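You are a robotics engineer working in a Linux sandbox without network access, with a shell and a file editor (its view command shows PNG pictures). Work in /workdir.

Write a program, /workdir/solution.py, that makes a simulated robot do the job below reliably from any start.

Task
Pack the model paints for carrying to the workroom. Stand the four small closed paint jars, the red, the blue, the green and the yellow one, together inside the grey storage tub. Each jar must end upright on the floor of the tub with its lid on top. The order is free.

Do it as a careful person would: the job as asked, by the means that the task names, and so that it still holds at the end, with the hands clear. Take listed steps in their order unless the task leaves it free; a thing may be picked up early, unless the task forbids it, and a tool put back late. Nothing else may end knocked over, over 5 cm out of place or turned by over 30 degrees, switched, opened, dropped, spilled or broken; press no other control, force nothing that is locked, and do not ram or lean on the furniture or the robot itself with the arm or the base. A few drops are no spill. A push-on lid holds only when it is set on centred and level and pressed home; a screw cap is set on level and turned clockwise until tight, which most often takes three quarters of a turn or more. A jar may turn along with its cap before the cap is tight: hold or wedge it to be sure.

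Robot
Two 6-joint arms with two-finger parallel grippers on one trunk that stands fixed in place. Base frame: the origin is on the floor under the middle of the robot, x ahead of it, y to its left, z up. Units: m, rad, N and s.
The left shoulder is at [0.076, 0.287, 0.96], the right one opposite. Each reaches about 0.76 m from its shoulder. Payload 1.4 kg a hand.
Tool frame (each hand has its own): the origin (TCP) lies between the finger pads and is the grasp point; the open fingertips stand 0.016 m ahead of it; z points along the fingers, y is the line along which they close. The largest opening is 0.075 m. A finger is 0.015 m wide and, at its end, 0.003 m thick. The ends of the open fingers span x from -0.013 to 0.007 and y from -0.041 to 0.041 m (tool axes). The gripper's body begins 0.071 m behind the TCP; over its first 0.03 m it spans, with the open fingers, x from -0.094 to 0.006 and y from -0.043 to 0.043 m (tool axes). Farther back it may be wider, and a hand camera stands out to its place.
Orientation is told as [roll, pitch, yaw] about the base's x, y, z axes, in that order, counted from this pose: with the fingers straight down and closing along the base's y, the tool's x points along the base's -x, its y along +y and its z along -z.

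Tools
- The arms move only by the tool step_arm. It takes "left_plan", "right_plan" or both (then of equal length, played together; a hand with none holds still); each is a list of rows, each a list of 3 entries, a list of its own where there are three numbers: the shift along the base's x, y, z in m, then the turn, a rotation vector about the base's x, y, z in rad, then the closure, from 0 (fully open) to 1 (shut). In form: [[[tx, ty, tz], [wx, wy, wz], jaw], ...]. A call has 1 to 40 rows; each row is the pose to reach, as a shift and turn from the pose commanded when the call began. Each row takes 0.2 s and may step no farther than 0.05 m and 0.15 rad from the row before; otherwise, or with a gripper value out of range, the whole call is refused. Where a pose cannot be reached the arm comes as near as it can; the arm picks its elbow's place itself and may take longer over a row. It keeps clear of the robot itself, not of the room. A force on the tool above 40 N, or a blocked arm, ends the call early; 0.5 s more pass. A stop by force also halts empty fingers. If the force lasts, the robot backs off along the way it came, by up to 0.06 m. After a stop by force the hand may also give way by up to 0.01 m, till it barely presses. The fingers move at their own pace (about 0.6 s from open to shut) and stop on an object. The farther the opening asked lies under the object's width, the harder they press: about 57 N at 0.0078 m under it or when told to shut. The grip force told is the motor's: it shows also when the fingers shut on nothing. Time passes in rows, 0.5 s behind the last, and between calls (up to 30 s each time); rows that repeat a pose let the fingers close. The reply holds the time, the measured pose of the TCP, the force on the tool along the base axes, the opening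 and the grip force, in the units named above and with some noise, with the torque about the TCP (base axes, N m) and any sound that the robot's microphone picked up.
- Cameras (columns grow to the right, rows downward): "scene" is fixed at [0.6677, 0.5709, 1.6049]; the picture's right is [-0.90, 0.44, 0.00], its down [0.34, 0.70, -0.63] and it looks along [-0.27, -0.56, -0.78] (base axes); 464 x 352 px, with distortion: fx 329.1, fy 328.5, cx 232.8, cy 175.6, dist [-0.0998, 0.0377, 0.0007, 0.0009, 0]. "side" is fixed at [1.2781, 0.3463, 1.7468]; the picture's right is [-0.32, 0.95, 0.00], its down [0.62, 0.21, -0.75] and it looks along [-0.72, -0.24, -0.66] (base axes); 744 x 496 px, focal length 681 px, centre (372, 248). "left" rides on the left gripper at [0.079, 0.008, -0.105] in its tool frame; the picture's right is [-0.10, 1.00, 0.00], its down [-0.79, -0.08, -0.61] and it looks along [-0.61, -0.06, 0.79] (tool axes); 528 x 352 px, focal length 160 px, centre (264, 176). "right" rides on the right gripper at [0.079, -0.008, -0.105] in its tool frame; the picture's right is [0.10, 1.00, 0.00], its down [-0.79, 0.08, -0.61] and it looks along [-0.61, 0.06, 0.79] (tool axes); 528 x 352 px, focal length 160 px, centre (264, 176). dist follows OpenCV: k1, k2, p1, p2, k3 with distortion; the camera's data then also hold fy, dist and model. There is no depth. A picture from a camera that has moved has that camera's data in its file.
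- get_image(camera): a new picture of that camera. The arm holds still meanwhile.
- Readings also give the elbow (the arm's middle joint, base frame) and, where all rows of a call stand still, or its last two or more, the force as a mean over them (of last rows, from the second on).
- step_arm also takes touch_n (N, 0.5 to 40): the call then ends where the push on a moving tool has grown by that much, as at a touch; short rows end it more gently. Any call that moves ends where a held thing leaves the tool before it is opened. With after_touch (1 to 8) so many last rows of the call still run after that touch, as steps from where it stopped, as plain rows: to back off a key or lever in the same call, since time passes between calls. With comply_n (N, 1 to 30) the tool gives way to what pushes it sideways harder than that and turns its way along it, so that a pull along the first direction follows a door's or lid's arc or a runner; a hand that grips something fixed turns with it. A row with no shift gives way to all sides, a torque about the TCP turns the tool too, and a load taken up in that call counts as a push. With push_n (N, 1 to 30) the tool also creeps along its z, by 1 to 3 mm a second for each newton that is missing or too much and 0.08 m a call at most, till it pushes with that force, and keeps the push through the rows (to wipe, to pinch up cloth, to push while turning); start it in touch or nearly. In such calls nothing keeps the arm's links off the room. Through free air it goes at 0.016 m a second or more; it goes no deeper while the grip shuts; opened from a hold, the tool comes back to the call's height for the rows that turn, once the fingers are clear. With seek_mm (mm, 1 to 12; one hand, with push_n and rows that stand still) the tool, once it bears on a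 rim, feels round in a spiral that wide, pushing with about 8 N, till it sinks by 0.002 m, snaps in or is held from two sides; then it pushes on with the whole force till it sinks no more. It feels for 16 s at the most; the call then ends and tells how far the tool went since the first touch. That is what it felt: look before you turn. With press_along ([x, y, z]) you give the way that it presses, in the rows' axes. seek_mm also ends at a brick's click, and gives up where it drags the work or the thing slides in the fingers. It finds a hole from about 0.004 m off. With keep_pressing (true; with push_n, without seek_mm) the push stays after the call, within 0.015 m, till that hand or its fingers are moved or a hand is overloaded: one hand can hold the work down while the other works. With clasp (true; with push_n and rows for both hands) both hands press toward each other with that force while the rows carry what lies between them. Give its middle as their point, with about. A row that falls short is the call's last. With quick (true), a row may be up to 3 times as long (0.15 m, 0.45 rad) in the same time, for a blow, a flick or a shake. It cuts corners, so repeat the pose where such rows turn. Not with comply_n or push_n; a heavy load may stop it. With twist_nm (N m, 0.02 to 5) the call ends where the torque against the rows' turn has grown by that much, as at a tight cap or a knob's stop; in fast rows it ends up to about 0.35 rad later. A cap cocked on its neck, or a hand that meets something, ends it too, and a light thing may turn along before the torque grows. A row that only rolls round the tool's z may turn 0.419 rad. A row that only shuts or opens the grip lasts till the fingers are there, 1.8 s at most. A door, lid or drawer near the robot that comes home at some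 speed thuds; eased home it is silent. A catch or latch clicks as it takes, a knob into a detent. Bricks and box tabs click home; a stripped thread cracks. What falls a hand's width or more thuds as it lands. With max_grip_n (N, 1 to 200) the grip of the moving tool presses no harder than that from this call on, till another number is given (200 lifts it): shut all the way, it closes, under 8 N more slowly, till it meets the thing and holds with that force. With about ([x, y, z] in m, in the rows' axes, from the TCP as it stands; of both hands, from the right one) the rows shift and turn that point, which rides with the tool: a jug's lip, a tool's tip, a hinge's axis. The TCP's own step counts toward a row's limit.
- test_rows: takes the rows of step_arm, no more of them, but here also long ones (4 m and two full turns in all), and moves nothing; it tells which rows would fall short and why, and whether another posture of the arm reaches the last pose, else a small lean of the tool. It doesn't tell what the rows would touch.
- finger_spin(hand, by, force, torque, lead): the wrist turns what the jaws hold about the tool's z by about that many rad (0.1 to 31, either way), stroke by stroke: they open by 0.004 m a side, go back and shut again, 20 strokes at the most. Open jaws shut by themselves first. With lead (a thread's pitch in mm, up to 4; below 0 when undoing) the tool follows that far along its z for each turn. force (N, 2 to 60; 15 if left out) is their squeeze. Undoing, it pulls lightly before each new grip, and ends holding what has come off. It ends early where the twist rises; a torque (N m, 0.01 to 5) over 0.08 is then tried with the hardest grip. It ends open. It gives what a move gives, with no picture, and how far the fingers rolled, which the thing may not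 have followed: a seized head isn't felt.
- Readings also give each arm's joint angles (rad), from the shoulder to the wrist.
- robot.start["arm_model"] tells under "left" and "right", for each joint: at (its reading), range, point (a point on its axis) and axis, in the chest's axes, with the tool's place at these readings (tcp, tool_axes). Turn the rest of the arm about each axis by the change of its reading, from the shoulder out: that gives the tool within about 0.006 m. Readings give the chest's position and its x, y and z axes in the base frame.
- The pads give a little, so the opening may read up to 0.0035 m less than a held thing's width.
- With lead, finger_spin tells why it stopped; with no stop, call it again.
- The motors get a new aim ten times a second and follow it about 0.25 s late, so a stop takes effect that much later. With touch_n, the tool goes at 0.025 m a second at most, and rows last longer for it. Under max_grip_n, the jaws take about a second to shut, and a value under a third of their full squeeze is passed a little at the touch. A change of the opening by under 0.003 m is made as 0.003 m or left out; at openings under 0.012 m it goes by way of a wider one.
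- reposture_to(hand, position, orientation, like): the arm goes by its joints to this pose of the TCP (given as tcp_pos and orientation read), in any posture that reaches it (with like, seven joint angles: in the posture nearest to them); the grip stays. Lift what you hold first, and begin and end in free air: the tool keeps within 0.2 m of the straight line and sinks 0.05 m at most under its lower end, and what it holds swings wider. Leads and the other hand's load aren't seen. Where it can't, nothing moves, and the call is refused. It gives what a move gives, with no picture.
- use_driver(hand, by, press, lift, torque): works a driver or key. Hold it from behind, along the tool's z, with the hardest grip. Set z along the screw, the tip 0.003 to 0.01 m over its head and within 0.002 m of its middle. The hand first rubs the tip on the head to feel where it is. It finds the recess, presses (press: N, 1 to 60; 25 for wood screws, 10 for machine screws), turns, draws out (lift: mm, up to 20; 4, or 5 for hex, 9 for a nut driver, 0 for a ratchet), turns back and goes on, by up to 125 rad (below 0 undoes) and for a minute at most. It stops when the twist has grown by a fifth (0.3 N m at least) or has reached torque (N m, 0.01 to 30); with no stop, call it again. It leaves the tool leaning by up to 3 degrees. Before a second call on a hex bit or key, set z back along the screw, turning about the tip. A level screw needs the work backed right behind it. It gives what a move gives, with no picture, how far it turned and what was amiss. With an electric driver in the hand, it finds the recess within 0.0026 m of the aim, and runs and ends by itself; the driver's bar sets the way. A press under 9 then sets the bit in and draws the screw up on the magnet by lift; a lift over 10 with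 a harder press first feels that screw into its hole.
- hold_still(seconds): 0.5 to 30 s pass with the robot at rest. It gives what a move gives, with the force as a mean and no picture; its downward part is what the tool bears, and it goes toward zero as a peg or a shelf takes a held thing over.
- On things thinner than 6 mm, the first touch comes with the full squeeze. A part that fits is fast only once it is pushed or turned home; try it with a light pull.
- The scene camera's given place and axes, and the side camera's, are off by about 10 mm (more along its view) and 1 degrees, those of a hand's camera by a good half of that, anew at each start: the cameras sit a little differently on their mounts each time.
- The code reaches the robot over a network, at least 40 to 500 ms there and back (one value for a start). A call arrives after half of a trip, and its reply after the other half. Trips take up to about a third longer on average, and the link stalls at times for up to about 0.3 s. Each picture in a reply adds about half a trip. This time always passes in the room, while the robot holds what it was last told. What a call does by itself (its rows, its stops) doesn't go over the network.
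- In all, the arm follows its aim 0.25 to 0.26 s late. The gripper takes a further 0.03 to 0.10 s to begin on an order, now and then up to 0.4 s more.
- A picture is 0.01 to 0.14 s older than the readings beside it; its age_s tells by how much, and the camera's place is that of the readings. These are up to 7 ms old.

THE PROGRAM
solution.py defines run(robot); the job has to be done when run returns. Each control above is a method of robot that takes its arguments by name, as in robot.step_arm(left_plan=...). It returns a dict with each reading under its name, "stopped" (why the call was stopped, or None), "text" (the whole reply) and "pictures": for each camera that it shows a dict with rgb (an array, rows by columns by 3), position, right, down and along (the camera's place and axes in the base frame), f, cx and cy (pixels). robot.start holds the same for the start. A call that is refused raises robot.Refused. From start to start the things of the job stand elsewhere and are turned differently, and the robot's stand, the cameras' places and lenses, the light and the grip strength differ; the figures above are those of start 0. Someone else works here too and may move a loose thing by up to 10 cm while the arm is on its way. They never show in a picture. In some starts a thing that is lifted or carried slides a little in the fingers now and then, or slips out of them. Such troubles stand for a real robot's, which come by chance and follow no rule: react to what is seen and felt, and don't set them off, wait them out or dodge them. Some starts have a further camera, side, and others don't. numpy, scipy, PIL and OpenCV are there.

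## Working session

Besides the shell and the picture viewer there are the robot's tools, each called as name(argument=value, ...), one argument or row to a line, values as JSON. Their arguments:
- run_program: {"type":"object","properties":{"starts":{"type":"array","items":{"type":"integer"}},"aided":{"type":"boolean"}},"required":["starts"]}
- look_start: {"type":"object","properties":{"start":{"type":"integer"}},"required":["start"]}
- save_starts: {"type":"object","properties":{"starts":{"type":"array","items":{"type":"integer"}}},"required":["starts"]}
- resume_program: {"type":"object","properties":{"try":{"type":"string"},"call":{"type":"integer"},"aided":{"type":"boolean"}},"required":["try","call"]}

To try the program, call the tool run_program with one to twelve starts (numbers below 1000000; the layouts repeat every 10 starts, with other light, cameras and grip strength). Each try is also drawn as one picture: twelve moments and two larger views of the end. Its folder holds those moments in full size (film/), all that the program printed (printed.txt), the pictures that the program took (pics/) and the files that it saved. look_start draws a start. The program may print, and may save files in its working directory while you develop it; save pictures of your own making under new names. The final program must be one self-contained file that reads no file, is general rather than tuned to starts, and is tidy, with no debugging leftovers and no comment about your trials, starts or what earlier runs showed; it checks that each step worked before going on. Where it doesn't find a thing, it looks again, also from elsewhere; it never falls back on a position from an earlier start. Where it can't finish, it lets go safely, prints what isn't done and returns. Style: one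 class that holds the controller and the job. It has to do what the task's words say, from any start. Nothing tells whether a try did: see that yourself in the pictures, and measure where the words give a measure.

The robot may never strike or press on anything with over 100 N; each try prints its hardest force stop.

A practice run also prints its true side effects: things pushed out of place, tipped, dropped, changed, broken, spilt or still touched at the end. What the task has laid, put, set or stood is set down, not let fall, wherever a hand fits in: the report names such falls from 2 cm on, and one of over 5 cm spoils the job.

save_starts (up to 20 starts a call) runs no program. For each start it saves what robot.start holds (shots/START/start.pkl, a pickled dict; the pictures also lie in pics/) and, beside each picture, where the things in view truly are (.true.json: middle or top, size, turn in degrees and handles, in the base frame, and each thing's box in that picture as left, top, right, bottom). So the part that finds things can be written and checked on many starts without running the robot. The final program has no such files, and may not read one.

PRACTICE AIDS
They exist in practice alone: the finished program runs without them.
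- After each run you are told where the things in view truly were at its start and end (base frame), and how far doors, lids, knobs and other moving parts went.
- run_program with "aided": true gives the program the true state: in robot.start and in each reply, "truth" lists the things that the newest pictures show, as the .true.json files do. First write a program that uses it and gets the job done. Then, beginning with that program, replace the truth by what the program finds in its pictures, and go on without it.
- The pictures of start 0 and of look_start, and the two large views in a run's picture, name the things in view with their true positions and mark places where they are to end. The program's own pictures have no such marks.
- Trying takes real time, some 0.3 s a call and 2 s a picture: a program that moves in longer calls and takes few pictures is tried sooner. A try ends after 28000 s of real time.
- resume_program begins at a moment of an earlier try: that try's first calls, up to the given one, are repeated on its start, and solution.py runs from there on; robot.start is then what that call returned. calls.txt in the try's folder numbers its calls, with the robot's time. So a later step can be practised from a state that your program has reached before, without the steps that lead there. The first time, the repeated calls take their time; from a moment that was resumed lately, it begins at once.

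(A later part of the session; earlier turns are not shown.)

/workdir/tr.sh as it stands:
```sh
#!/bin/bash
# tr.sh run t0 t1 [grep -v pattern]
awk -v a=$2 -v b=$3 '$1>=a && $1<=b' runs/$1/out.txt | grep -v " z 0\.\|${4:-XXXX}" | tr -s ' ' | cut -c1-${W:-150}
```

```bash
cd /workdir && W=190 ./tr.sh 009_start49 384 408 "fit_jar\|anchor"; echo; W=170 ./tr.sh 009_start43 163 215 "fit_jar\|anchor\|locate\|track\|scene\|pic .* left"
```

```text
 388.9 move left [0.419 0.176 0.844] [ 0.976 -0.087 0. ] 0.012 0.005 => True n1 miss [ 3.3 -1.4 3.3] F[-4.1, 1.2, -0.2] gap 0.0605
 388.9 pic 54 left [0.529, -0.115, 0.784]/0 [0.507, 0.057, 0.784]/0 [0.564, -0.037, 0.784]/0 [0.418, 0.175, 0.78]/0
 388.9 track left yellow => True [ 0.5 -1.3 2.6] [ 3. 3. -7.]
 391.0 move left [0.418 0.175 0.821] [ 0.976 -0.087 0. ] 0.012 0.002 => True n1 miss [ 0.9 -0.8 0.7] F[-0.1, 0.7, 2.3] gap 0.0605
 391.0 pic 55 left [0.529, -0.115, 0.784]/0 [0.507, 0.057, 0.784]/0 [0.564, -0.037, 0.784]/0 [0.418, 0.175, 0.78]/0
 391.0 track left yellow => True [ 0.5 -1.3 2.6] [ 3. 3. -8.]
 393.5 move left [0.418 0.174 0.784] [ 0.976 -0.087 0. ] 0.012 0.002 => True n1 miss [ 0. -0. -0.3] F[-0.2, 0.0, 2.1] gap 0.0605
 393.5 pic 56 left [0.529, -0.115, 0.784]/0 [0.507, 0.057, 0.784]/0 [0.564, -0.037, 0.784]/0 [0.418, 0.175, 0.78]/0
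 393.5 track left yellow => True [ 0.5 -1.3 2.6] [ 3. 3. -5.]
 396.6 set_gap left 0.000 => True
 396.6 /pick => True
 396.6 deliver <yellow left [0.417 0.179 0.779] [56. -5. 0.]->[ 0.477 -0.034 0.788] [66. -5. -6.] c3.1>
 400.4 !! stopped in row 9 (left hand): the held thing left the tool; the commanded pose is now the measured one ['heard: thud, thud', 'stopped in row 9 (left hand): the held thing left the 
 400.4 move left [0.418 0.173 0.929] [ 0.976 -0.087 0. ] => False n1 miss [ -2.6 1.6 -15. ] F[-0.2, 0.9, -0.2] gap 0.0
 400.4 /deliver => False
 400.4 free_hand 
 401.6 move left [0.416 0.175 0.929] [ 0.977 -0.101 0.016] => True n1 miss [-0.6 0.9 -3.8] F[2.6, -0.3, -1.7] gap 0.0
 403.3 set_gap left 0.075 => True
 403.3 /free_hand => None
 403.3 look_around 
 406.3 move left [0.35 0.34 0.949] [0. 0.35 0. ] => True n1 miss [ 0.5 -2.8 2.5] F[6.5, 0.5, 2.3] gap 0.0745
 407.9 move left [0.35 0.34 1.04] [0. 0.35 0. ] => True n1 miss [-2.4 2.3 0.4] F[-6.4, -2.0, -4.7] gap 0.0745
 407.9 pic 57 scene
 407.9 pic 58 right
 407.9 pic 59 left
 407.9 locate red [scene right left] => True [ 0.532 -0.114 0.783] [[0.0, 0.0, 1.0], True]
 407.9 locate blue [scene right left] => True [0.508 0.059 0.783] [[0.0, 0.0, 1.0], True]
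 407.9 locate green [scene right left] => True [ 0.567 -0.037 0.783] [[0.0, 0.0, 1.0], True]
 407.9 locate yellow [scene right left] => False [0.416 0.175 0.779] [[0.0, 0.0, 1.0], False]

 165.9 move right [ 0.464 -0.365 0.774] [-0.515 0.698 -0.087] 0.012 0.002 => True n4 miss [-0.4 -0. -1. ] F[1.1, 0.4, 0.2] gap 0.06
 165.9 pic 35 right [0.471, -0.37, 0.774]/90 [0.608, 0.013, 0.778]/90 [0.558, 0.17, 0.78]/0 [0.392, 0.286, 0.774]/90
 168.0 set_gap right 0.000 => True
 168.0 /pick => True
 168.0 deliver <red right [ 0.468 -0.369 0.769] [-30. 45. -10.]->[ 0.553 -0.174 0.785] [119. -35. 0.] c6.3>
 171.5 !! stopped in row 9 (right hand): the held thing left the tool; the commanded pose is now the measured one ['heard: thud', 'stopped in row 9 (right hand): the held
 171.5 move right [ 0.463 -0.365 0.926] [-0.515 0.698 -0.087] => False n1 miss [-1.6 -0.3 -8.2] F[-1.9, -0.1, 0.3] gap 0.006
 171.5 /deliver => False
 171.5 free_hand 
 172.5 !! stopped in row 1 (right hand): the held thing left the tool; the commanded pose is now the measured one ['stopped in row 1 (right hand): the held thing left the
 172.5 move right [ 0.462 -0.366 0.926] [-0.517 0.681 -0.097] => False n1 miss [-0.4 0.5 -8.3] F[0.9, -0.2, 0.3] gap 0.0
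 173.9 set_gap right 0.075 => True
 173.9 /free_hand => None
 173.9 look_around 
 174.7 move right [ 0.461 -0.366 0.926] [-0.517 0.68 -0.097] => True n1 miss [-2.3 -0. -6.8] F[-4.9, -0.6, -2.6] gap 0.075
 176.5 move right [ 0.35 -0.34 0.946] [-0. 0.35 0. ] => True n1 miss [3.4 1.5 5.4] F[4.7, 2.0, 1.6] gap 0.075
 177.7 move right [ 0.35 -0.34 1.04] [-0. 0.35 0. ] => True n1 miss [-1.7 -0.2 0.6] F[-3.7, 1.8, -4.8] gap 0.075
 177.7 pic 37 right [0.444, -0.381, 0.774]/90 [0.608, 0.013, 0.778]/90 [0.558, 0.17, 0.78]/0 [0.392, 0.286, 0.774]/90
 177.7 /look_around => None
 177.7 next_plan [red blue green yellow] => <red right [ 0.44 -0.381 0.769] [-37. 45. -10.]->[ 0.553 -0.174 0.785] [119. -35. 0.] c6.3>
 177.7 approach <red right [ 0.44 -0.381 0.769] [-37. 45. -10.]->[ 0.553 -0.174 0.785] [119. -35. 0.] c6.3>
 190.5 move right [ 0.402 -0.352 0.926] [-0.646 0.785 -0.175] => True n1 miss [ 0.1 -1.4 5.2] F[3.4, -0.8, 2.6] gap 0.0607
 190.5 pic 39 right [0.444, -0.381, 0.774]/90 [0.608, 0.013, 0.778]/90 [0.558, 0.17, 0.78]/0 [0.392, 0.286, 0.774]/90
 190.5 /approach => True
 190.5 pick <red right [ 0.44 -0.381 0.769] [-37. 45. -10.]->[ 0.553 -0.174 0.785] [119. -35. 0.] c6.3>
 192.6 move right [ 0.436 -0.375 0.926] [-0.641 0.698 -0.087] => True n1 miss [-2.9 1.8 -3.7] F[-5.3, 0.8, -1.1] gap 0.0607
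 195.7 move right [ 0.436 -0.375 0.834] [-0.641 0.698 -0.087] 0.012 0.005 => True n2 miss [-1.8 -0.2 -3.8] F[3.4, 1.2, -1.4] gap 0.0607
 195.7 pic 40 right [0.444, -0.381, 0.774]/90 [0.608, 0.013, 0.778]/90 [0.558, 0.17, 0.78]/0 [0.392, 0.286, 0.774]/90
 197.8 move right [ 0.435 -0.378 0.811] [-0.641 0.698 -0.087] 0.012 0.002 => True n2 miss [-0.2 0.1 -0.8] F[-0.8, 0.0, 0.5] gap 0.0607
 197.8 pic 41 right [0.444, -0.381, 0.774]/90 [0.608, 0.013, 0.778]/90 [0.558, 0.17, 0.78]/0 [0.392, 0.286, 0.774]/90
 199.5 move right [ 0.436 -0.377 0.774] [-0.641 0.698 -0.087] 0.012 0.002 => True n1 miss [-0.8 0.1 0.2] F[-1.5, 0.4, 0.8] gap 0.0607
 199.5 pic 42 right [0.444, -0.381, 0.774]/90 [0.608, 0.013, 0.778]/90 [0.558, 0.17, 0.78]/0 [0.392, 0.286, 0.774]/90
 201.8 set_gap right 0.000 => True
 201.8 /pick => True
 201.8 deliver <red right [ 0.44 -0.381 0.769] [-37. 45. -10.]->[ 0.553 -0.174 0.785] [119. -35. 0.] c6.3>
 203.9 !! stopped in row 5 (right hand): the held thing left the tool; the commanded pose is now the measured one ['stopped in row 5 (right hand): the held thing left the
 203.9 move right [ 0.434 -0.377 0.926] [-0.641 0.698 -0.087] => False n1 miss [ -4. 1. -87.1] F[2.7, 0.0, 0.9] gap 0.0
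 203.9 /deliver => False
 203.9 free_hand 
 205.5 move right [ 0.43 -0.376 0.926] [-0.635 0.678 -0.101] => True n1 miss [-1.9 0.9 -6.5] F[-1.2, 0.0, -2.7] gap 0.0
 206.9 set_gap right 0.075 => True
 206.9 /free_hand => None
 206.9 look_around 
 208.7 move right [ 0.35 -0.34 0.946] [-0. 0.35 0. ] => True n1 miss [-1.8 -0.3 -1.5] F[2.5, 0.7, 0.0] gap 0.075
 210.1 move right [ 0.35 -0.34 1.04] [-0. 0.35 0. ] => True n1 miss [ 1.2 -0.6 2.3] F[-4.1, 0.6, -4.1] gap 0.075
 210.1 pic 44 right [0.43, -0.379, 0.774]/90 [0.608, 0.013, 0.778]/90 [0.558, 0.17, 0.78]/0 [0.392, 0.286, 0.774]/90
 210.1 /look_around => None
 210.1 next_plan [red blue green yellow] => <red right [ 0.425 -0.379 0.769] [-37. 45. -10.]->[ 0.553 -0.174 0.785] [119. -35. 0.] c6.3>
 210.1 approach <red right [ 0.425 -0.379 0.769] [-37. 45. -10.]->[ 0.553 -0.174 0.785] [119. -35. 0.] c6.3>
```

```bash
cd /workdir && cat > slips.py <<'E'
import re,sys,glob
for f in sorted(glob.glob('runs/*/out.txt')):
    if f.split('/')[1]<sys.argv[1]: continue
    L=[' '.join(l.split()) for l in open(f).read().split('\n')]
    for i,l in enumerate(L):
        if 'left the tool' in l:
            pk=[x for x in L[:i] if ' pick <' in x][-1];col=pk.split('<')[1].split()[0]
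            lo=[x for x in L[:i] if 'locate '+col in x][-1];nx=[x for x in L[i:] if 'locate '+col in x and '=> True' in x][:1]
            m=re.search(r'move \w+ \[.*?\] (\[.*?\]).* miss (\[.*?\])',L[i+1])
            print(f.split('/')[1],l.split()[0],re.search(r'row \d+',l).group(0) if 'row' in l else '',m and m.groups(),lo.split('True',1)[-1][:48],'->',nx and nx[0].split('True',1)[1][:48])
E
python slips.py 005
```

```text
006_start29 86.4 row 7 ('[-1.122 -0.087 0. ]', '[ -2.6 0.7 -56.2]')  [ 0.508 -0.373 0.776] [0. 0. 1.] -> []
006_start30 163.6 row 6 ('[-0.724 -0.087 0. ]', '[ -1.7 -0.2 -55.2]')  [ 0.529 -0.23 0.774] [0. 0. 1.] ->  [ 0.531 -0.228 0.774] [0. 0. 1.]
007_start29 189.2 row 5 ('[ 1.062 -0.087 0. ]', '[ -4.2 1.5 -77.9]')  [0.414 0.177 0.781] [[0.0, 0.0, 1.0], True] ->  [0.404 0.181 0.781] [[0.0, 0.0, 1.0], True]
007_start33 152.7 row 5 ('[-0.078 0.524 0. ]', '[ 1.6 0.4 -67.7]')  [0.553 0.173 0.776] [[0.0, 0.0, 1.0], True] ->  [0.513 0.173 0.769] [[-1.0, 0.03, -0.0], False]
008_start40 213.3 row 5 ('[-0.594 0.698 0.087]', '[ -4. -0.4 -94.3]')  [0.455 0.341 0.77 ] [[-0.84, 0.54, -0.0], False ->  [0.438 0.346 0.77 ] [[-0.83, 0.56, 0.0], True]
008_start41 333.7 row 6 ('[ 0.628 0.698 -0.087]', '[ -1.5 -0.2 -72.7]')  [ 0.408 -0.294 0.773] [[-0.82, -0.57, -0.0], Fa ->  [ 0.448 -0.361 0.773] [[-0.78, -0.62, -0.0], Tr
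008_start41 353.2 row 5 ('[ 0.718 0.698 -0.087]', '[ -3.6 0.4 -78.8]')  [ 0.454 -0.361 0.773] [[-0.78, -0.63, -0.0], Tr ->  [ 0.446 -0.364 0.773] [[-0.72, -0.69, -0.0], Tr
008_start41 459.0 row 6 ('[-0.058 -0.087 0. ]', '[ -2.1 0.2 -61. ]')  [0.383 0.281 0.78 ] [[0.0, 0.0, 1.0], True] ->  [0.375 0.282 0.78 ] [[0.0, 0.0, 1.0], True]
008_start42 364.7 row 4 ('[-0.011 0.611 0.175]', '[ 2. -0.1 -81.9]')  [0.602 0.04 0.771] [[-1.0, -0.1, 0.0], True] ->  [0.599 0.043 0.771] [[-1.0, -0.03, 0.0], True]
008_start42 414.2 row 6 ('[-0.178 0.611 0.175]', '[ -3.5 1.7 -70.1]')  [0.601 0.045 0.771] [[-1.0, -0.03, 0.0], True] ->  [0.585 0.052 0.771] [[-0.97, 0.23, 0.0], True]
008_start43 40.1 row 9 ('[-0.451 -0.087 0. ]', '[-0.6 1.2 -9.9]')  [ 0.479 -0.381 0.777] [[0.0, 0.0, 1.0], True] ->  [ 0.493 -0.437 0.77 ] [[0.27, -0.96, 0.0], Fals
008_start44 262.6 row 7 ('[-1.557 -0.436 0. ]', '[ -1.3 -0. -43. ]')  [ 0.477 -0.221 0.765] [[0.05, -1.0, -0.0], True ->  [ 0.477 -0.209 0.765] [[0.01, -1.0, -0.0], True
008_start44 378.0 row 7 ('[0.571 0.698 0.087]', '[ -7.6 -0.1 -66.4]')  [0.584 0.325 0.765] [[-0.83, -0.56, -0.0], True ->  [0.563 0.322 0.765] [[-0.82, -0.57, -0.0], True
008_start46 105.9 row 6 ('[1.052 0. 0. ]', '[ -4.5 -0.3 -71.2]')  [ 0.434 -0.266 0.781] [[0.0, 0.0, 1.0], True] ->  [ 0.396 -0.294 0.774] [[-0.76, -0.65, 0.0], Fal
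009_start43 171.5 row 9 ('[-0.515 0.698 -0.087]', '[-1.6 -0.3 -8.2]')  [ 0.468 -0.369 0.769] [[-0.84, 0.54, 0.0], True ->  [ 0.44 -0.381 0.769] [[-0.79, 0.62, 0.0], False
009_start43 172.5 row 1 ('[-0.517 0.681 -0.097]', '[-0.4 0.5 -8.3]')  [ 0.468 -0.369 0.769] [[-0.84, 0.54, 0.0], True ->  [ 0.44 -0.381 0.769] [[-0.79, 0.62, 0.0], False
009_start43 203.9 row 5 ('[-0.641 0.698 -0.087]', '[ -4. 1. -87.1]')  [ 0.44 -0.379 0.769] [[-0.77, 0.64, 0.0], True] ->  [ 0.425 -0.379 0.769] [[-0.79, 0.61, 0.0], Fals
009_start44 241.6 row 7 ('[-1.648 -0.349 0.175]', '[ -2.7 0.5 -56.9]')  [0.608 0.306 0.762] [[-0.06, -1.0, -0.0], True] ->  [0.622 0.307 0.762] [[-0.23, -0.97, 0.0], False
009_start44 283.6 row 6 ('[-1.797 -0.436 0.175]', '[ -2.7 3.5 -65.7]')  [0.621 0.32 0.762] [[-0.04, -1.0, -0.0], True] ->  [0.671 0.293 0.762] [[-0.32, -0.95, 0.0], False
009_start48 44.3 row 7 ('[-0.213 0.175 0. ]', '[ -2.1 -1. -43.8]')  [ 0.547 -0.361 0.776] [[0.0, 0.0, 1.0], True] ->  [ 0.514 -0.328 0.769] [[-0.65, 0.76, 0.0], True
009_start49 400.4 row 9 ('[ 0.976 -0.087 0. ]', '[ -2.6 1.6 -15. ]')  [0.419 0.176 0.779] [[0.0, 0.0, 1.0], True] -> []
009_start50 245.9 row 5 ('[-1.108 -0.436 0. ]', '[ -3.4 0.6 -96.8]')  [ 0.466 -0.254 0.767] [[0.44, -0.9, -0.0], True ->  [ 0.458 -0.25 0.767] [[0.52, -0.86, -0.0], Fals
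009_start52 265.9 row 6 ('[ 1.784 -0.436 0. ]', '[ -3.5 -0. -77.5]')  [0.511 0.238 0.769] [[-0.51, 0.86, 0.0], True] ->  [0.509 0.228 0.769] [[-0.26, 0.97, -0.0], False
009_start57 36.6 row 6 ('[0.123 0. 0. ]', '[ -1.7 -0.5 -70.7]')  [0.492 0.353 0.775] [[0.0, 0.0, 1.0], True] ->  [0.453 0.337 0.768] [[-0.91, -0.42, 0.0], True]
009_start57 321.8 row 7 ('[0.371 0.611 0. ]', '[ -4.5 -0.8 -55.1]')  [0.492 0.347 0.768] [[-0.94, -0.33, 0.0], True] ->  [0.467 0.35 0.768] [[-0.93, -0.38, -0.0], False
```

```bash
cd /workdir && W=170 ./tr.sh 009_start44 92 150 "fit_jar\|scene"; grep -h "find_tub" runs/009_*/out.txt | tr -s ' '
```

```text
 94.1 move right [ 0.589 -0.18 0.834] [-1.608 -0.175 0. ] 0.012 0.005 => True n2 miss [-0.1 0.8 -4. ] F[-14.8, -0.4, 0.1] gap 0.0609
 94.1 pic 21 right [0.443, -0.227, 0.774]/90 [0.586, -0.182, 0.78]/0 [0.599, 0.297, 0.774]/90 [0.5, 0.183, 0.78]/0
 94.1 track right blue => True [-1.3 0.2 1.9] [ 2. 7. -12.]
 97.8 move right [ 0.59 -0.179 0.811] [-1.608 -0.175 0. ] 0.012 0.002 => True n4 miss [-0.6 0.1 0.7] F[5.1, -0.1, -1.9] gap 0.0609
 97.8 pic 22 right [0.443, -0.227, 0.774]/90 [0.586, -0.182, 0.78]/0 [0.599, 0.297, 0.774]/90 [0.5, 0.183, 0.78]/0
 97.8 track right blue => True [-1.3 0.2 1.9] [ 2. 7. -12.]
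 103.8 move right [ 0.59 -0.177 0.774] [-1.608 -0.175 0. ] 0.012 0.002 => True n6 miss [ 2.5 -0.4 4.9] F[13.9, 1.7, -2.3] gap 0.0609
 103.8 pic 23 right [0.443, -0.227, 0.774]/90 [0.586, -0.182, 0.78]/0 [0.599, 0.297, 0.774]/90 [0.5, 0.183, 0.78]/0
 103.8 track right blue => True [-1.3 0.2 1.9] [ 2. 7. -12.]
 109.6 move right [ 0.59 -0.177 0.774] [-1.608 -0.175 0. ] 0.012 0.002 => False n7 miss [ 3. -0.2 11.3] F[-7.4, -1.0, -0.8] gap 0.0609
 109.6 /pick => False
 112.9 move right [ 0.593 -0.177 0.919] [-1.609 -0.178 0.011] => True n2 miss [-1.1 0.5 -2.4] F[-5.1, 0.7, -2.7] gap 0.0609
 112.9 pic 24 right [0.443, -0.227, 0.774]/90 [0.586, -0.182, 0.78]/0 [0.599, 0.297, 0.774]/90 [0.5, 0.183, 0.78]/0
 112.9 anchor right => True [-1.6 -0.5 2. ] [ 2. 7. -14.]
 112.9 locate blue [right] => True [ 0.59 -0.178 0.769] [[0.0, 0.0, 1.0], True]
 112.9 next_plan [blue yellow] => <blue right [ 0.59 -0.178 0.769] [-92. -10. 5.]->[ 0.553 -0.014 0.778] [-75. -10. 6.] c5.2>
 112.9 approach <blue right [ 0.59 -0.178 0.769] [-92. -10. 5.]->[ 0.553 -0.014 0.778] [-75. -10. 6.] c5.2>
 115.8 move right [ 0.59 -0.178 0.919] [-1.607 -0.175 0.087] => True n1 miss [0.4 1.5 2.6] F[9.0, 0.8, 2.9] gap 0.0609
 115.8 pic 25 right [0.443, -0.227, 0.774]/90 [0.586, -0.182, 0.78]/0 [0.599, 0.297, 0.774]/90 [0.5, 0.183, 0.78]/0
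 115.8 anchor right => True [-1.6 -0.7 2. ] [ 1. 7. -15.]
 115.8 locate blue [right] => True [ 0.59 -0.178 0.769] [[0.0, 0.0, 1.0], True]
 115.8 /approach => True
 115.8 pick <blue right [ 0.59 -0.178 0.769] [-92. -10. 5.]->[ 0.553 -0.014 0.778] [-75. -10. 6.] c5.2>
 119.6 move right [ 0.59 -0.178 0.834] [-1.607 -0.175 0.087] 0.012 0.005 => True n2 miss [ 1.3 -0.9 -1. ] F[-13.3, -1.4, -0.4] gap 0.0609
 119.6 pic 26 right [0.443, -0.227, 0.774]/90 [0.586, -0.182, 0.78]/0 [0.599, 0.297, 0.774]/90 [0.5, 0.183, 0.78]/0
 119.6 track right blue => True [-1.6 -0.7 2. ] [ 1. 7. -15.]
 123.3 move right [ 0.589 -0.177 0.811] [-1.607 -0.175 0.087] 0.012 0.002 => True n4 miss [-0.7 0.3 0.1] F[-5.5, -0.3, -0.5] gap 0.0609
 123.3 pic 27 right [0.443, -0.227, 0.774]/90 [0.586, -0.182, 0.78]/0 [0.599, 0.297, 0.774]/90 [0.5, 0.183, 0.78]/0
 123.3 track right blue => True [-1.6 -0.7 2. ] [ 1. 7. -15.]
 126.6 move right [ 0.59 -0.175 0.774] [-1.607 -0.175 0.087] 0.012 0.002 => True n3 miss [ 1.3 0.5 -0.6] F[-8.0, -0.6, 1.1] gap 0.0609
 126.6 pic 28 right [0.443, -0.227, 0.774]/90 [0.586, -0.182, 0.78]/0 [0.599, 0.297, 0.774]/90 [0.5, 0.183, 0.78]/0
 126.6 track right blue => True [-1.6 -0.7 2. ] [ 1. 7. -15.]
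 128.6 set_gap right 0.000 => True
 128.6 /pick => True
 132.0 move right [ 0.59 -0.175 0.919] [-1.607 -0.175 0.087] => True n2 miss [-0.8 0.4 -0.2] F[-8.1, -0.4, -4.2] gap 0.0353
 132.0 pic 29 right [0.443, -0.227, 0.774]/90 [0.586, -0.18, 0.929]/6 [0.599, 0.297, 0.774]/90 [0.5, 0.183, 0.78]/0
 132.0 check_load right => True [-2. 0. 4.] [ 0.192 0. -0.981]
 140.6 move right [0.569 0.038 0.919] [ 1.371 0.559 -0.105] 0.025 => True n4 miss [-0.2 -0.5 -7.7] F[-6.8, -4.3, -4.4] gap 0.035
 140.6 pic 30 right [0.443, -0.227, 0.774]/90 [0.57, 0.034, 0.923]/50 [0.599, 0.297, 0.774]/90 [0.5, 0.183, 0.78]/0
 140.6 anchor right => True [-2.5 -1.9 1.2] [ 6. 4. -16.]
 144.4 move right [0.569 0.038 0.787] [ 1.371 0.559 -0.105] 0.015 0.004 => True n2 miss [-1.6 1.2 -2. ] F[-3.0, -1.7, -0.3] gap 0.035
 145.6 set_gap right 0.056 => True
 147.8 move right [0.568 0.04 0.919] [ 1.375 0.559 -0.103] => True n1 miss [ 0.1 -1.1 -7.6] F[11.2, 6.0, 1.0] gap 0.056
 147.8 pic 31 right [0.443, -0.227, 0.774]/90 [0.557, 0.018, 0.778]/90 [0.599, 0.297, 0.774]/90 [0.5, 0.183, 0.78]/0
 147.8 anchor right => True [-2.5 -1.9 0.8] [ 6. 4. -15.]
 147.8 locate blue [right] => True [0.562 0.021 0.766] [[-0.38, -0.92, 0.0], True]
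 147.8 =========
 147.8 look_around 
 5.4 find_tub [scene right left] => True [ 0.513 -0.082 1.472] 0.7511670747657127
 4.8 find_tub [scene right left side] => True [0.586 0.003 1.565] 0.7440434311640763
 5.3 find_tub [scene right left side] => True [ 0.476 -0.036 2.892] 0.751818780731935
 6.2 find_tub [scene right left] => True [ 0.51 -0.032 1.631] 0.7540111784283978
 5.0 find_tub [scene right left side] => True [0.501 0.009 2.948] 0.7495495344508066
 5.7 find_tub [scene right left side] => True [0.548 0.033 3.005] 0.7510806416110972
 5.2 find_tub [scene right left] => True [0.423 0.015 0.088] 0.7572373760870929
 4.1 find_tub [scene right left] => True [0.433 0.029 1.614] 0.7509970828437339
```

```bash
cd /workdir && ls && wc -l src/*.py && cat src/*.py | head -420
```

```text
aided.py
dev.py
e1.py
e10.py
e11.py
e12.py
e13.py
e14.py
e15.py
e16.py
e17.py
e18.py
e19.py
e2.py
e20.py
e21.py
e22.py
e23.py
e24.py
e25.py
e26.py
e27.py
e28.py
e29.py
e3.py
e30.py
e31.py
e4.py
e5.py
e6.py
e7.py
e8.py
e9.py
ed.py
exp_drop.py
lib.py
mont.py
pics
pics.py
runs
shots
slips.py
solution.py
src
src_v1
src_v2
start0
stats.py
t1.py
t2.py
tr.sh
trace.py
view
z.py
   70 src/00_head.py
  118 src/10_cam.py
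  124 src/20_tub.py
  190 src/25_jar.py
   89 src/30_kin.py
  233 src/40_plan.py
  104 src/50_move.py
  300 src/60_job.py
 1228 total
"""Stands the red, blue, green and yellow paint jars upright in the grey storage tub."""
from types import SimpleNamespace

import cv2
import numpy as np
from scipy.optimize import least_squares
from scipy.spatial.transform import Rotation, Slerp

# Sizes of the things of the job, in metres.
TUB_HALF = np.array([0.15, 0.11])
TUB_HEIGHT = 0.11
TUB_WALL = 0.003
TUB_FLOOR = 0.004
JAR_RADIUS = 0.0175
JAR_HEIGHT = 0.049
CAP_RADIUS = 0.0165
BODY_BAND = (0.004, 0.031)  # heights over the foot of a jar between which it has its full width
LABEL_BAND = (0.008, 0.023)  # heights of the white label over the foot of a jar
COLOURS = {  # hues (degrees) and least saturation of each paint
    "red": (-25, 11, 0.28), "blue": (190, 250, 0.34), "green": (75, 170, 0.18), "yellow": (39, 75, 0.17)}
WORK_AREA = np.array([[0.22, -0.62], [0.8, 0.62]])  # corners of the part of the desk that is searched
DESK_RANGE = (0.68, 0.84)  # heights at which the desk's top is looked for

# How far a camera may truly be from where it is told to be: turn (rad), then shift (m).
HAND_DOUBT = np.repeat([0.04, 0.006], 3)
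FIXED_DOUBT = np.repeat([0.015, 0.012], 3)

# The hands.
ARMS = ("left", "right")
UP = np.array([0.0, 0.0, 1.0])
FINGERS_DOWN = np.diag([-1.0, 1.0, -1.0])
PAD = np.array([-0.003, 0.0, 0.0])  # middle of the finger pads in the tool frame
FINGER_OUTLINE = np.array([  # corners of one open finger and of its rail, in the tool frame
    [4.2, 37.4, 16.5], [11.2, 37.7, -58.9], [-6.1, 37.4, 16.0], [-44.4, 37.5, -39.2],
    [6.6, 39.8, 14.2], [8.5, 43.4, -15.0], [10.6, 58.4, -57.2], [11.0, 58.4, -74.0],
    [-1.0, 42.7, -70.6], [-2.3, 42.8, -80.6], [-0.5, 30.2, -70.5]]) / 1000
FINGER_EDGES = ((0, 1), (2, 3), (4, 5), (5, 6), (8, 9), (8, 10))
FULL_GAP = 0.075
PICK_PLAY = 0.026  # by how much the fingers are wider than a jar when they come down on it
RELEASE_PLAY = 0.019  # and when they leave it
GRIP_HEIGHT = 0.03  # of the pads over the foot of a jar
GRIP_FORCE = 35.0
BLOCKING_FORCE = 15.0  # upward push on the tool beyond what friction in the joints explains
CARRY_HEIGHT = 0.175  # of the pads over the desk
LOOKOUTS = (  # places of the left pads and (yaw, pitch) from which the desk is seen; mirrored for the right hand
    (0.35, 0.34, 1.04, 0.0, 0.35), (0.44, 0.40, 1.0, -0.3, 0.55), (0.36, 0.22, 1.02, 0.2, 0.5))
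JOINT_MARGIN = 0.04
PITCHES = np.arange(-45, 56, 5)  # forward leans of the fingers that are considered, in degrees
MOST_ROUNDS = 30


class PaintPacker:
    """Finds the tub and the jars, plans the grips, drives the arms and checks the result."""

    def __init__(self, robot):
        self.robot = robot
        self.state = robot.start
        self.cameras = list(robot.start["pictures"])
        self.arms = [self.build_arm(name) for name in ARMS]
        self.random = np.random.default_rng(0)
        self.camera_errors = {}
        self.desk = None  # height of its top
        self.tub = None  # x, y and yaw
        self.jars = {}  # by colour: centre, axis (toward the lid) and whether it was seen so from close by
        self.homes = {}  # by colour: where the jar first stood on the desk
        self.detours_made = dict.fromkeys(COLOURS, 0)
        self.misses = {colour: [] for colour in COLOURS}  # places where a close look showed no such jar
        self.setbacks = []  # points and angles that the hand could not get to
        self.load = None  # the jar that is held, and how

    # ------------------------------------------------------------------ pictures

    def read_pose(self, arm):
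        """TCP and tool axes as the motors tell them."""
        turn = Rotation.from_euler("xyz", self.state[arm.name + "_orientation"])
        return np.array(self.state[arm.name + "_tcp_pos"]), turn.as_matrix() @ FINGERS_DOWN

    def true_pose(self, arm):
        """TCP and tool axes, corrected by what the hand's camera has shown."""
        tcp, axes = self.read_pose(arm)
        return tcp + arm.error[3:], Rotation.from_rotvec(arm.error[:3]).as_matrix() @ axes

    def look(self, camera):
        return self.make_view(camera, self.robot.get_image(camera=camera)["pictures"][camera])

    def make_view(self, camera, picture):
        """An undistorted picture with its gradients. `error` (turn about `pivot`, shift) corrects its pose."""
        rgb = np.ascontiguousarray(picture["rgb"], dtype=np.uint8)
        focal = np.array([picture["f"], picture.get("fy", picture["f"])])
        centre = np.array([picture["cx"], picture["cy"]]) - 0.5
        if picture.get("dist") is not None:
            matrix = np.array([[focal[0], 0, centre[0]], [0, focal[1], centre[1]], [0, 0, 1]])
            rgb = cv2.undistort(rgb, matrix, np.array(picture["dist"], float))
        lab = cv2.cvtColor(rgb.astype(np.float32) / 255, cv2.COLOR_RGB2LAB)
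        lab = cv2.GaussianBlur(lab, (0, 0), 0.9)
        view = SimpleNamespace(
            name=camera, rgb=rgb, focal=focal, centre=centre, arm=None, tints={},
            gradient=[cv2.Sobel(lab, -1, 1, 0) / 8, cv2.Sobel(lab, -1, 0, 1) / 8],
            axes=np.array([picture["right"], picture["down"], picture["along"]], float).T,
            position=np.array(picture["position"], float), hidden=np.zeros(rgb.shape[:2], np.float32))
        view.pivot, view.error = view.position, self.camera_errors.get(camera, np.zeros(6))
        for arm in self.arms:
            if arm.name == camera:
                view.arm, view.error, view.gap = arm, arm.error, self.state[camera + "_finger_gap"]
                view.pivot, view.tool = self.read_pose(arm)
                view.position = view.position + view.tool @ arm.mount
                self.mask_hand(view)
        return view

    @staticmethod
    def camera_poses(view, errors):
        errors = np.atleast_2d(errors)
        turn = Rotation.from_rotvec(errors[:, :3]).as_matrix()
        return view.pivot + turn @ (view.position - view.pivot) + errors[:, 3:], turn @ view.axes

    def project(self, view, points, errors=None):
        """Pixels of points (m, 3) or of n sets of them, for one camera error or n of them: (n, m, 2)."""
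        position, axes = self.camera_poses(view, view.error if errors is None else errors)
        seen = (points - position[:, None]) @ axes
        return seen[..., :2] / np.maximum(seen[..., 2:], 1e-3) * view.focal + view.centre

    def rays(self, view, pixels):
        """The camera's place and the unit directions through these pixels."""
        position, axes = self.camera_poses(view, view.error)
        flat = (np.asarray(pixels, float) - view.centre) / view.focal
        directions = flat @ axes[0, :, :2].T + axes[0, :, 2]
        return position[0], directions / np.linalg.norm(directions, axis=-1, keepdims=True)

    @staticmethod
    def sample(image, pixels, outside=0.0):
        return cv2.remap(image, np.clip(pixels, -9, 9999).astype(np.float32), None, cv2.INTER_LINEAR,
                         borderMode=cv2.BORDER_CONSTANT, borderValue=outside)

    def edge_support(self, view, pixels, further):
        """From 0 to 1: how clearly an edge runs from each pixel toward its `further` one."""
        along = further - pixels
        along = (along / (np.linalg.norm(along, axis=-1, keepdims=True) + 1e-9)).astype(np.float32)
        du, dv = (self.sample(gradient, pixels) for gradient in view.gradient)
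        across, lengthwise = du * along[..., 1:] - dv * along[..., :1], du * along[..., :1] + dv * along[..., 1:]
        across, lengthwise = (np.sqrt(np.einsum("...k,...k", part, part)) for part in (across, lengthwise))
        return np.maximum(across - 2 * lengthwise, 0) / (across + 1.5)

    def maximise(self, score, seeds, spread, rounds=16, count=300):
        """Random search that narrows in on the best of the seeds; gives the best parameters and score."""
        values = score(seeds)
        for step in range(rounds):
            best = np.argsort(-values)[:20]
            parent, one, other = seeds[self.random.choice(best, (3, count))]
            jitter = self.random.normal(size=parent.shape) * self.random.uniform(0, 1, (count, 1))
            fresh = parent + 0.5 * (one - other) + jitter * np.asarray(spread) * 0.8 ** step
            seeds, values = np.vstack([seeds[best], fresh]), np.r_[values[best], score(fresh)]
        return seeds[values.argmax()], values.max()

    @staticmethod
    def along_segments(starts, ends, count):
        """Evenly spaced points on each segment, and for each a point a little further along."""
        shares = ((np.arange(count) + 0.5) / count)[:, None]
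        return [(starts[:, None] + (shares + extra) * (ends - starts)[:, None]).reshape(-1, 3) for extra in (0, 0.01)]

    def mask_hand(self, view):
        """Marks the pixels that the hand itself covers in its camera's picture."""
        finger = FINGER_OUTLINE[:8] - [0, (FULL_GAP - view.gap) / 2, 0]
        body = self.combinations([0.012, -0.09], [-0.045, 0.045], [-0.062, -0.1])
        motor = self.combinations([-0.015, -0.07], [-0.03, 0.03], [-0.1, -0.16])
        for part in (finger, finger * [1, -1, 1], body, motor):
            pixels = self.project(view, view.pivot + part @ view.tool.T, np.zeros(6))[0]
            cv2.fillConvexPoly(view.hidden, cv2.convexHull(pixels.round().astype(np.int32)), 1.0)
        view.hidden = cv2.dilate(view.hidden, np.ones((3, 3), np.uint8))

    def calibrate_mount(self, arm, views):
        """Finds where the camera truly sits on the hand, from the outline of the open fingers."""
        starts, ends = (np.vstack([FINGER_OUTLINE[list(index)] * [1, side, 1] for side in (1, -1)])
                        for index in zip(*FINGER_EDGES))
        outline = self.along_segments(starts, ends, 10)

        def score(shifts):
            total = -0.003 * ((shifts / 0.006) ** 2).sum(axis=1)
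            for view in views:
                errors = np.c_[np.zeros_like(shifts), shifts @ view.tool.T]
                pixels = (self.project(view, view.pivot + points @ view.tool.T, errors) for points in outline)
                total += self.edge_support(view, *pixels).mean(axis=1) / len(views)
            return total

        shift, quality = self.maximise(score, self.random.normal(size=(5000, 3)) * 0.006, 0.002)
        if quality > 0.3:
            arm.mount = arm.mount + shift
        return quality

    # ------------------------------------------------------------------ seeing the tub

    @staticmethod
    def greyness(view):
        """+1 on grey, -1 on the warm wood of the desk, 0 where the hand is in the way."""
        if "grey" not in view.tints:
            red, _, blue = cv2.split(cv2.GaussianBlur(view.rgb.astype(np.float32), (0, 0), 0.8))
            warmth = (red - blue) / (red + blue + 10)
            view.tints["grey"] = np.clip((0.17 - warmth) / 0.13, -1, 1) * (1 - view.hidden)
        return view.tints["grey"]

    def tub_evidence(self, view, poses, errors):
        """How well tub poses (x, y, yaw, desk height) with these camera errors fit the picture.

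        Gives the summed evidence along the tub's edges and the number of edge points in view.
        """
        count = max(len(poses), len(errors))
        poses = np.broadcast_to(poses, (count, 4))
        turn = Rotation.from_euler("z", poses[:, 2:3]).as_matrix()
        origin = poses[:, None, [0, 1, 3]]
        eye = ((self.camera_poses(view, errors)[0][:, None] - origin) @ turn)[:, 0]
        normals = np.array([[1, 0, 0], [0, 1, 0], [-1, 0, 0], [0, -1, 0]])
        facing = eye @ normals.T > np.tile(TUB_HALF, 2)
        after = np.roll(facing, -1, axis=1)
        starts = np.array([[1, -1, 0], [1, 1, 0], [-1, 1, 0], [-1, -1, 0]]) * np.r_[TUB_HALF, 0]
        ends = np.roll(starts, -1, axis=0)
        posts = ends - np.sign(ends) * 0.0015

        def pixels_of(points):
            return self.project(view, origin + points @ turn.transpose(0, 2, 1), errors)

        grey = self.greyness(view)
        foot, middle, rim = np.outer([0.002, TUB_HEIGHT / 2, TUB_HEIGHT - 0.001], UP)
        total, in_view = np.zeros(count), np.zeros(count)
        for first, last, number, shown, outline in (
                (starts + rim, ends + rim, 14, np.ones_like(facing), ~facing),
                (starts + foot, ends + foot, 10, facing, facing),
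                (posts + foot, posts + rim, 6, facing ^ after, facing ^ after)):
            points, further = self.along_segments(first, last, number)
            shown, outline = np.repeat(shown, number, axis=1), np.repeat(outline, number, axis=1)
            inset = TUB_WALL * np.repeat(normals, number, axis=0) * ~outline[..., None]
            pixels, further = pixels_of(points - inset), pixels_of(further - inset)
            inward = (further - pixels)[..., ::-1] * [1, -1]
            inward *= np.sign((inward * (pixels_of(points + 0.02 * (middle - points)) - pixels)).sum(-1))[..., None]
            inward /= np.linalg.norm(inward, axis=-1, keepdims=True) + 1e-9
            within, beyond = (sum(self.sample(grey, pixels + side * reach * inward) for reach in (2, 5, 11)) / 3
                              for side in (1, -1))
            colour = np.where(outline, (within - beyond) / 2, np.minimum(beyond, 0)) + np.minimum(within, 0)
            weight = shown * (1 - self.sample(view.hidden, pixels, 1.0))
            total += (weight * (self.edge_support(view, pixels, further) - 0.15 + 0.6 * colour)).sum(axis=1)
            in_view += weight.sum(axis=1)
        opening = self.combinations(np.linspace(-0.12, 0.12, 5), np.linspace(-0.08, 0.08, 4), [TUB_HEIGHT])
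        return total + 0.6 * np.minimum(self.sample(grey, pixels_of(opening)), 0).sum(axis=1), in_view

    def search_tub(self, view, low, high):
        """The tub pose within these bounds that fits one picture best, with the camera error, and its quality."""
        poses = self.random.uniform(low, high, (12000, 4))
        values = np.concatenate([self.tub_evidence(view, part, view.error[None])[0] for part in np.split(poses, 6)])
        doubt = HAND_DOUBT if view.arm else FIXED_DOUBT

        def score(both):
            stray = np.maximum(np.maximum(low - both[:, :4], both[:, :4] - high), 0)[:, [0, 1, 3]].sum(axis=1)
            return (self.tub_evidence(view, both[:, :4], both[:, 4:])[0] - 2000 * stray
                    - 0.5 * (((both[:, 4:] - view.error) / doubt) ** 2).sum(axis=1))

        fits = []
        for _ in range(3):
            best = poses[values.argmax()]
            alike = (np.hypot(*(poses - best)[:, :2].T) < 0.1) & (np.abs(np.sin(poses[:, 2] - best[2])) < 0.5)
            seeds = poses[np.argsort(-np.where(alike, values, -np.inf))[:20]]
            spread = np.r_[0.015, 0.015, 0.12, 0.05 * (high[3] - low[3]), 0.5 * doubt]
            fits.append(self.maximise(score, np.c_[seeds, np.tile(view.error, (20, 1))], spread, rounds=22))
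            values[alike] = -np.inf
        both = max(fits, key=lambda fit: fit[1])[0]
        evidence, in_view = self.tub_evidence(view, both[None, :4], both[None, 4:])
        return SimpleNamespace(view=view, pose=both[:4], error=both[4:], doubt=doubt,
                               quality=evidence[0] / max(in_view[0], 45))

    def error_for(self, fit, pose):
        """The camera error that explains the same picture if the tub stands at another pose."""
        turn = Rotation.from_euler("z", self.wrap(2 * (pose[2] - fit.pose[2])) / 2)
        pivot = turn.apply(fit.view.pivot + fit.error[3:] - fit.pose[[0, 1, 3]]) + pose[[0, 1, 3]]
        return np.r_[(turn * Rotation.from_rotvec(fit.error[:3])).as_rotvec(), pivot - fit.view.pivot]

    def adopt_error(self, view, error):
        view.error = error
        if view.arm:
            view.arm.error = error
        else:
            self.camera_errors[view.name] = error

    def find_tub(self, views):
        """Sets the tub's pose and the desk's height from the pictures that agree on them."""
        heights = DESK_RANGE if self.desk is None else (self.desk - 0.01, self.desk + 0.01)
        low, high = np.array([0.25, -0.35, 0, heights[0]]), np.array([0.8, 0.35, np.pi, heights[1]])
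        fits = [fit for fit in (self.search_tub(view, low, high) for view in views) if fit.quality > 0.35]
        groups = [[fit for fit in fits if np.linalg.norm(self.error_for(fit, lead.pose) / fit.doubt) < 8]
                  for lead in fits]
        group = max(groups, key=lambda members: sum(fit.quality for fit in members), default=[])
        if sum(fit.quality for fit in group) < 0.9:
            return False
        pose = least_squares(lambda pose: np.concatenate([self.error_for(fit, pose) / fit.doubt for fit in group]),
                             group[0].pose, x_scale=0.01, loss="soft_l1", f_scale=2).x
        self.tub, self.desk = pose[:3], pose[3]
        for fit in group:
            self.adopt_error(fit.view, self.error_for(fit, pose))
        for view in views:
            self.anchor(view)
        return True

    def anchor(self, view):
        """Corrects the pose of a picture, and of the hand that took it, by the tub. False if the tub isn't there."""
        pose, doubt = np.r_[self.tub, self.desk][None], 0.7 * (HAND_DOUBT if view.arm else FIXED_DOUBT)

        def score(errors):
            return self.tub_evidence(view, pose, errors)[0] - 0.5 * (((errors - view.error) / doubt) ** 2).sum(axis=1)

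        seeds = view.error + self.random.normal(size=(1500, 6)) * doubt * self.random.uniform(0, 1.3, (1500, 1))
        error = self.maximise(score, seeds, 0.4 * doubt)[0]
        (evidence, _), (in_view, expected) = self.tub_evidence(view, pose, np.array([error, view.error]))
        fits = evidence > max(9, in_view * (0.55 if view.arm else 0.42))
        if fits:
            self.adopt_error(view, error)
        return fits or expected < 30

    # ------------------------------------------------------------------ seeing the jars

    @staticmethod
    def tint(view, colour):
        """From -1 to +1: how much each pixel looks like one of the paints or like the "white" of a label."""
        if colour not in view.tints:
            smooth = cv2.GaussianBlur(view.rgb.astype(np.float32) / 255, (0, 0), 0.6)
            hue, saturation, value = cv2.split(cv2.cvtColor(smooth, cv2.COLOR_RGB2HSV))
            hue, saturation = (hue + 60) % 360 - 60, saturation * value / (value + 0.01)
            lit = np.minimum(value / 0.2, 1)
            for name, (low, high, least) in COLOURS.items():
                if name == "yellow":  # it lies close to the hue of wood, and sunlight bleaches it
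                    low = np.interp(saturation, [0.07, 0.15, 0.5, 0.85], low + np.array([13, 2, 0, -8]))
                    least = np.interp(value, [0.55, 0.85], [least, 0.06])
                strength = np.interp(saturation / least, [0.4, 1.0, 1.25], [-1, 0, 1])
                within = np.clip(np.minimum(hue - low, high - hue) / 4, -1, 1)
                view.tints[name] = (lit * np.minimum(within, strength)).astype(np.float32)
            view.tints["white"] = np.clip((0.22 - saturation) / 0.1, -1, 1)
        return view.tints[colour]

    def wall_depth(self, origin, rays):
        """How far each ray goes before it meets a wall of the tub."""
        start = self.to_tub(origin)
        heading = self.to_tub(origin + rays) - start + 1e-9
        crossings = np.sort([(side * TUB_HALF - start) / heading for side in (-1, 1)], axis=0)
        depths = np.stack([crossings[0].max(axis=-1), crossings[1].min(axis=-1)])
        met = (depths[0] < depths[1]) & (depths > 0) & (origin[2] + depths * rays[:, 2] < self.desk + TUB_HEIGHT + 0.003)
        return np.where(met, depths, np.inf).min(axis=0)

    @staticmethod
    def render_jar(origin, rays, centres, axes, blur):
        """For many jar poses, from 0 to 1: which rays meet the jar's paint, and which its label."""
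        offset = (origin - centres + axes * JAR_HEIGHT / 2).astype(np.float32)
        rays, axes = rays.astype(np.float32), axes.astype(np.float32)
        level, climb = (offset * axes).sum(axis=1, keepdims=True), axes @ rays.T
        steep = np.clip(climb ** 2, 1e-5, 1 - 1e-5)
        depth = (level * climb - offset @ rays.T) / (1 - steep)
        nearest = level + depth * climb
        aside = np.maximum((offset ** 2).sum(axis=1, keepdims=True) - level ** 2 - (1 - steep) * depth ** 2, 1e-9)

        def soft(distance):
            return np.clip(0.5 + distance / np.float32(blur), 0, 1)

        def cylinder(low, high, radius):
            beyond = (np.clip(nearest, low, high) - nearest) ** 2 * (1 - steep) / steep
            radial = np.sqrt(aside + beyond)
            return soft((radius - radial) * radial / np.sqrt(aside + beyond / steep))

        whole = np.maximum(cylinder(*BODY_BAND, JAR_RADIUS), cylinder(BODY_BAND[1], JAR_HEIGHT, CAP_RADIUS))
        entry = nearest - climb * np.sqrt(np.maximum(JAR_RADIUS ** 2 - aside, 0) / (1 - steep))
        label = whole * soft(np.minimum(entry - LABEL_BAND[0], LABEL_BAND[1] - entry) * np.sqrt(1 - steep))
        return whole - label, label

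    def cut_patch(self, view, colour, centre):
        """Samples the picture round a place where a jar may be."""
        origin = self.camera_poses(view, view.error)[0][0]
        distance = np.linalg.norm(centre - origin)
        across = np.linalg.svd((centre - origin)[None])[2][1:]
        steps = np.linspace(-0.0455, 0.0455, 53)
        flat = self.combinations(steps, steps)
        pixels = self.project(view, centre + flat[np.hypot(*flat.T) < steps[-1]] @ across)
        rays = self.rays(view, pixels[0])[1]
        covered = [self.sample(view.hidden, pixels, 1.0)[0], self.wall_depth(origin, rays) < distance]
        covered += [self.sample(self.tint(view, other), pixels)[0] for other in COLOURS if other != colour]
        paint = self.sample(self.tint(view, colour), pixels)[0]
        shown = np.where(paint > 0, 1, 1 - np.max(covered, axis=0)).astype(np.float32)
        pale = self.sample(view.rgb, pixels)[0].min(axis=1)
        white = self.sample(self.tint(view, "white"), pixels)[0]
        bright = np.minimum(white, np.interp(pale / (np.median(pale) + 5), [1.15, 1.45], [0, 1]))
        white = np.max([np.minimum(cue, np.interp(shown @ (cue > 0.3) / (shown.sum() + 1), [0.15, 0.26], [1, 0]))
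                        for cue in (white, bright)], axis=0)  # what fills much of the patch is no label
        glare = (paint < 0) & (pale > 1.3 * np.median(pale) + 20)
        edges = np.sqrt(sum((self.sample(gradient, pixels)[0] ** 2).sum(axis=1) for gradient in view.gradient))
        return SimpleNamespace(
            origin=origin, rays=rays, shown=shown, white=(shown * white).astype(np.float32),
            paint=shown * np.where(glare, 0.4 * paint, paint), edges=shown * (edges / (edges + 8) - 0.25),
            blur=max(0.003, 2 * distance / view.focal[0]))

    def fit_jar(self, patch, centre, axes, doubt, sway=0.0):
        """The pose near `centre` and near one of the `axes` in which a jar fits a patch best.

        `doubt` (m, along x, y and z) and `sway` (rad) tell how far it may be from them.
        """
        axes = np.atleast_2d(axes)

        def render(poses):
            directions = poses[:, 3:] / np.linalg.norm(poses[:, 3:], axis=1, keepdims=True)
            return self.render_jar(patch.origin, patch.rays, poses[:, :3], directions, patch.blur) + (directions,)

        def score(poses):
            paint, label, directions = render(poses)
            whole = paint + label
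            outline = np.maximum(paint * (1 - paint), whole * (1 - whole))
            stray = (((poses[:, :3] - centre) / doubt) ** 2).sum(axis=1) / 2
            stray += (1 - (directions @ axes.T).max(axis=1)) / (sway + 0.001) ** 2
            return paint @ patch.paint + 0.5 * label @ patch.white + 4 * outline @ patch.edges - 2 * stray

        spread = np.r_[np.minimum(doubt, 0.006) * np.ones(3), [sway] * 3]
        seeds = np.c_[np.tile(centre, (240, 1)), np.resize(axes, (240, 3))] + self.random.normal(size=(240, 6)) * spread
        pose, value = self.maximise(score, seeds, spread / 2, rounds=12, count=80)
        paint, label, axis = (part[0] for part in render(pose[None]))
        found = patch.paint > 0
        return SimpleNamespace(
            centre=pose[:3], axis=axis, value=value, shown=paint @ patch.shown / (paint.sum() + 1),
            match=paint @ found / (found.sum() - paint @ np.minimum(patch.paint, 0) + 20),
            label=label @ patch.white / (label @ patch.shown + 20))
```

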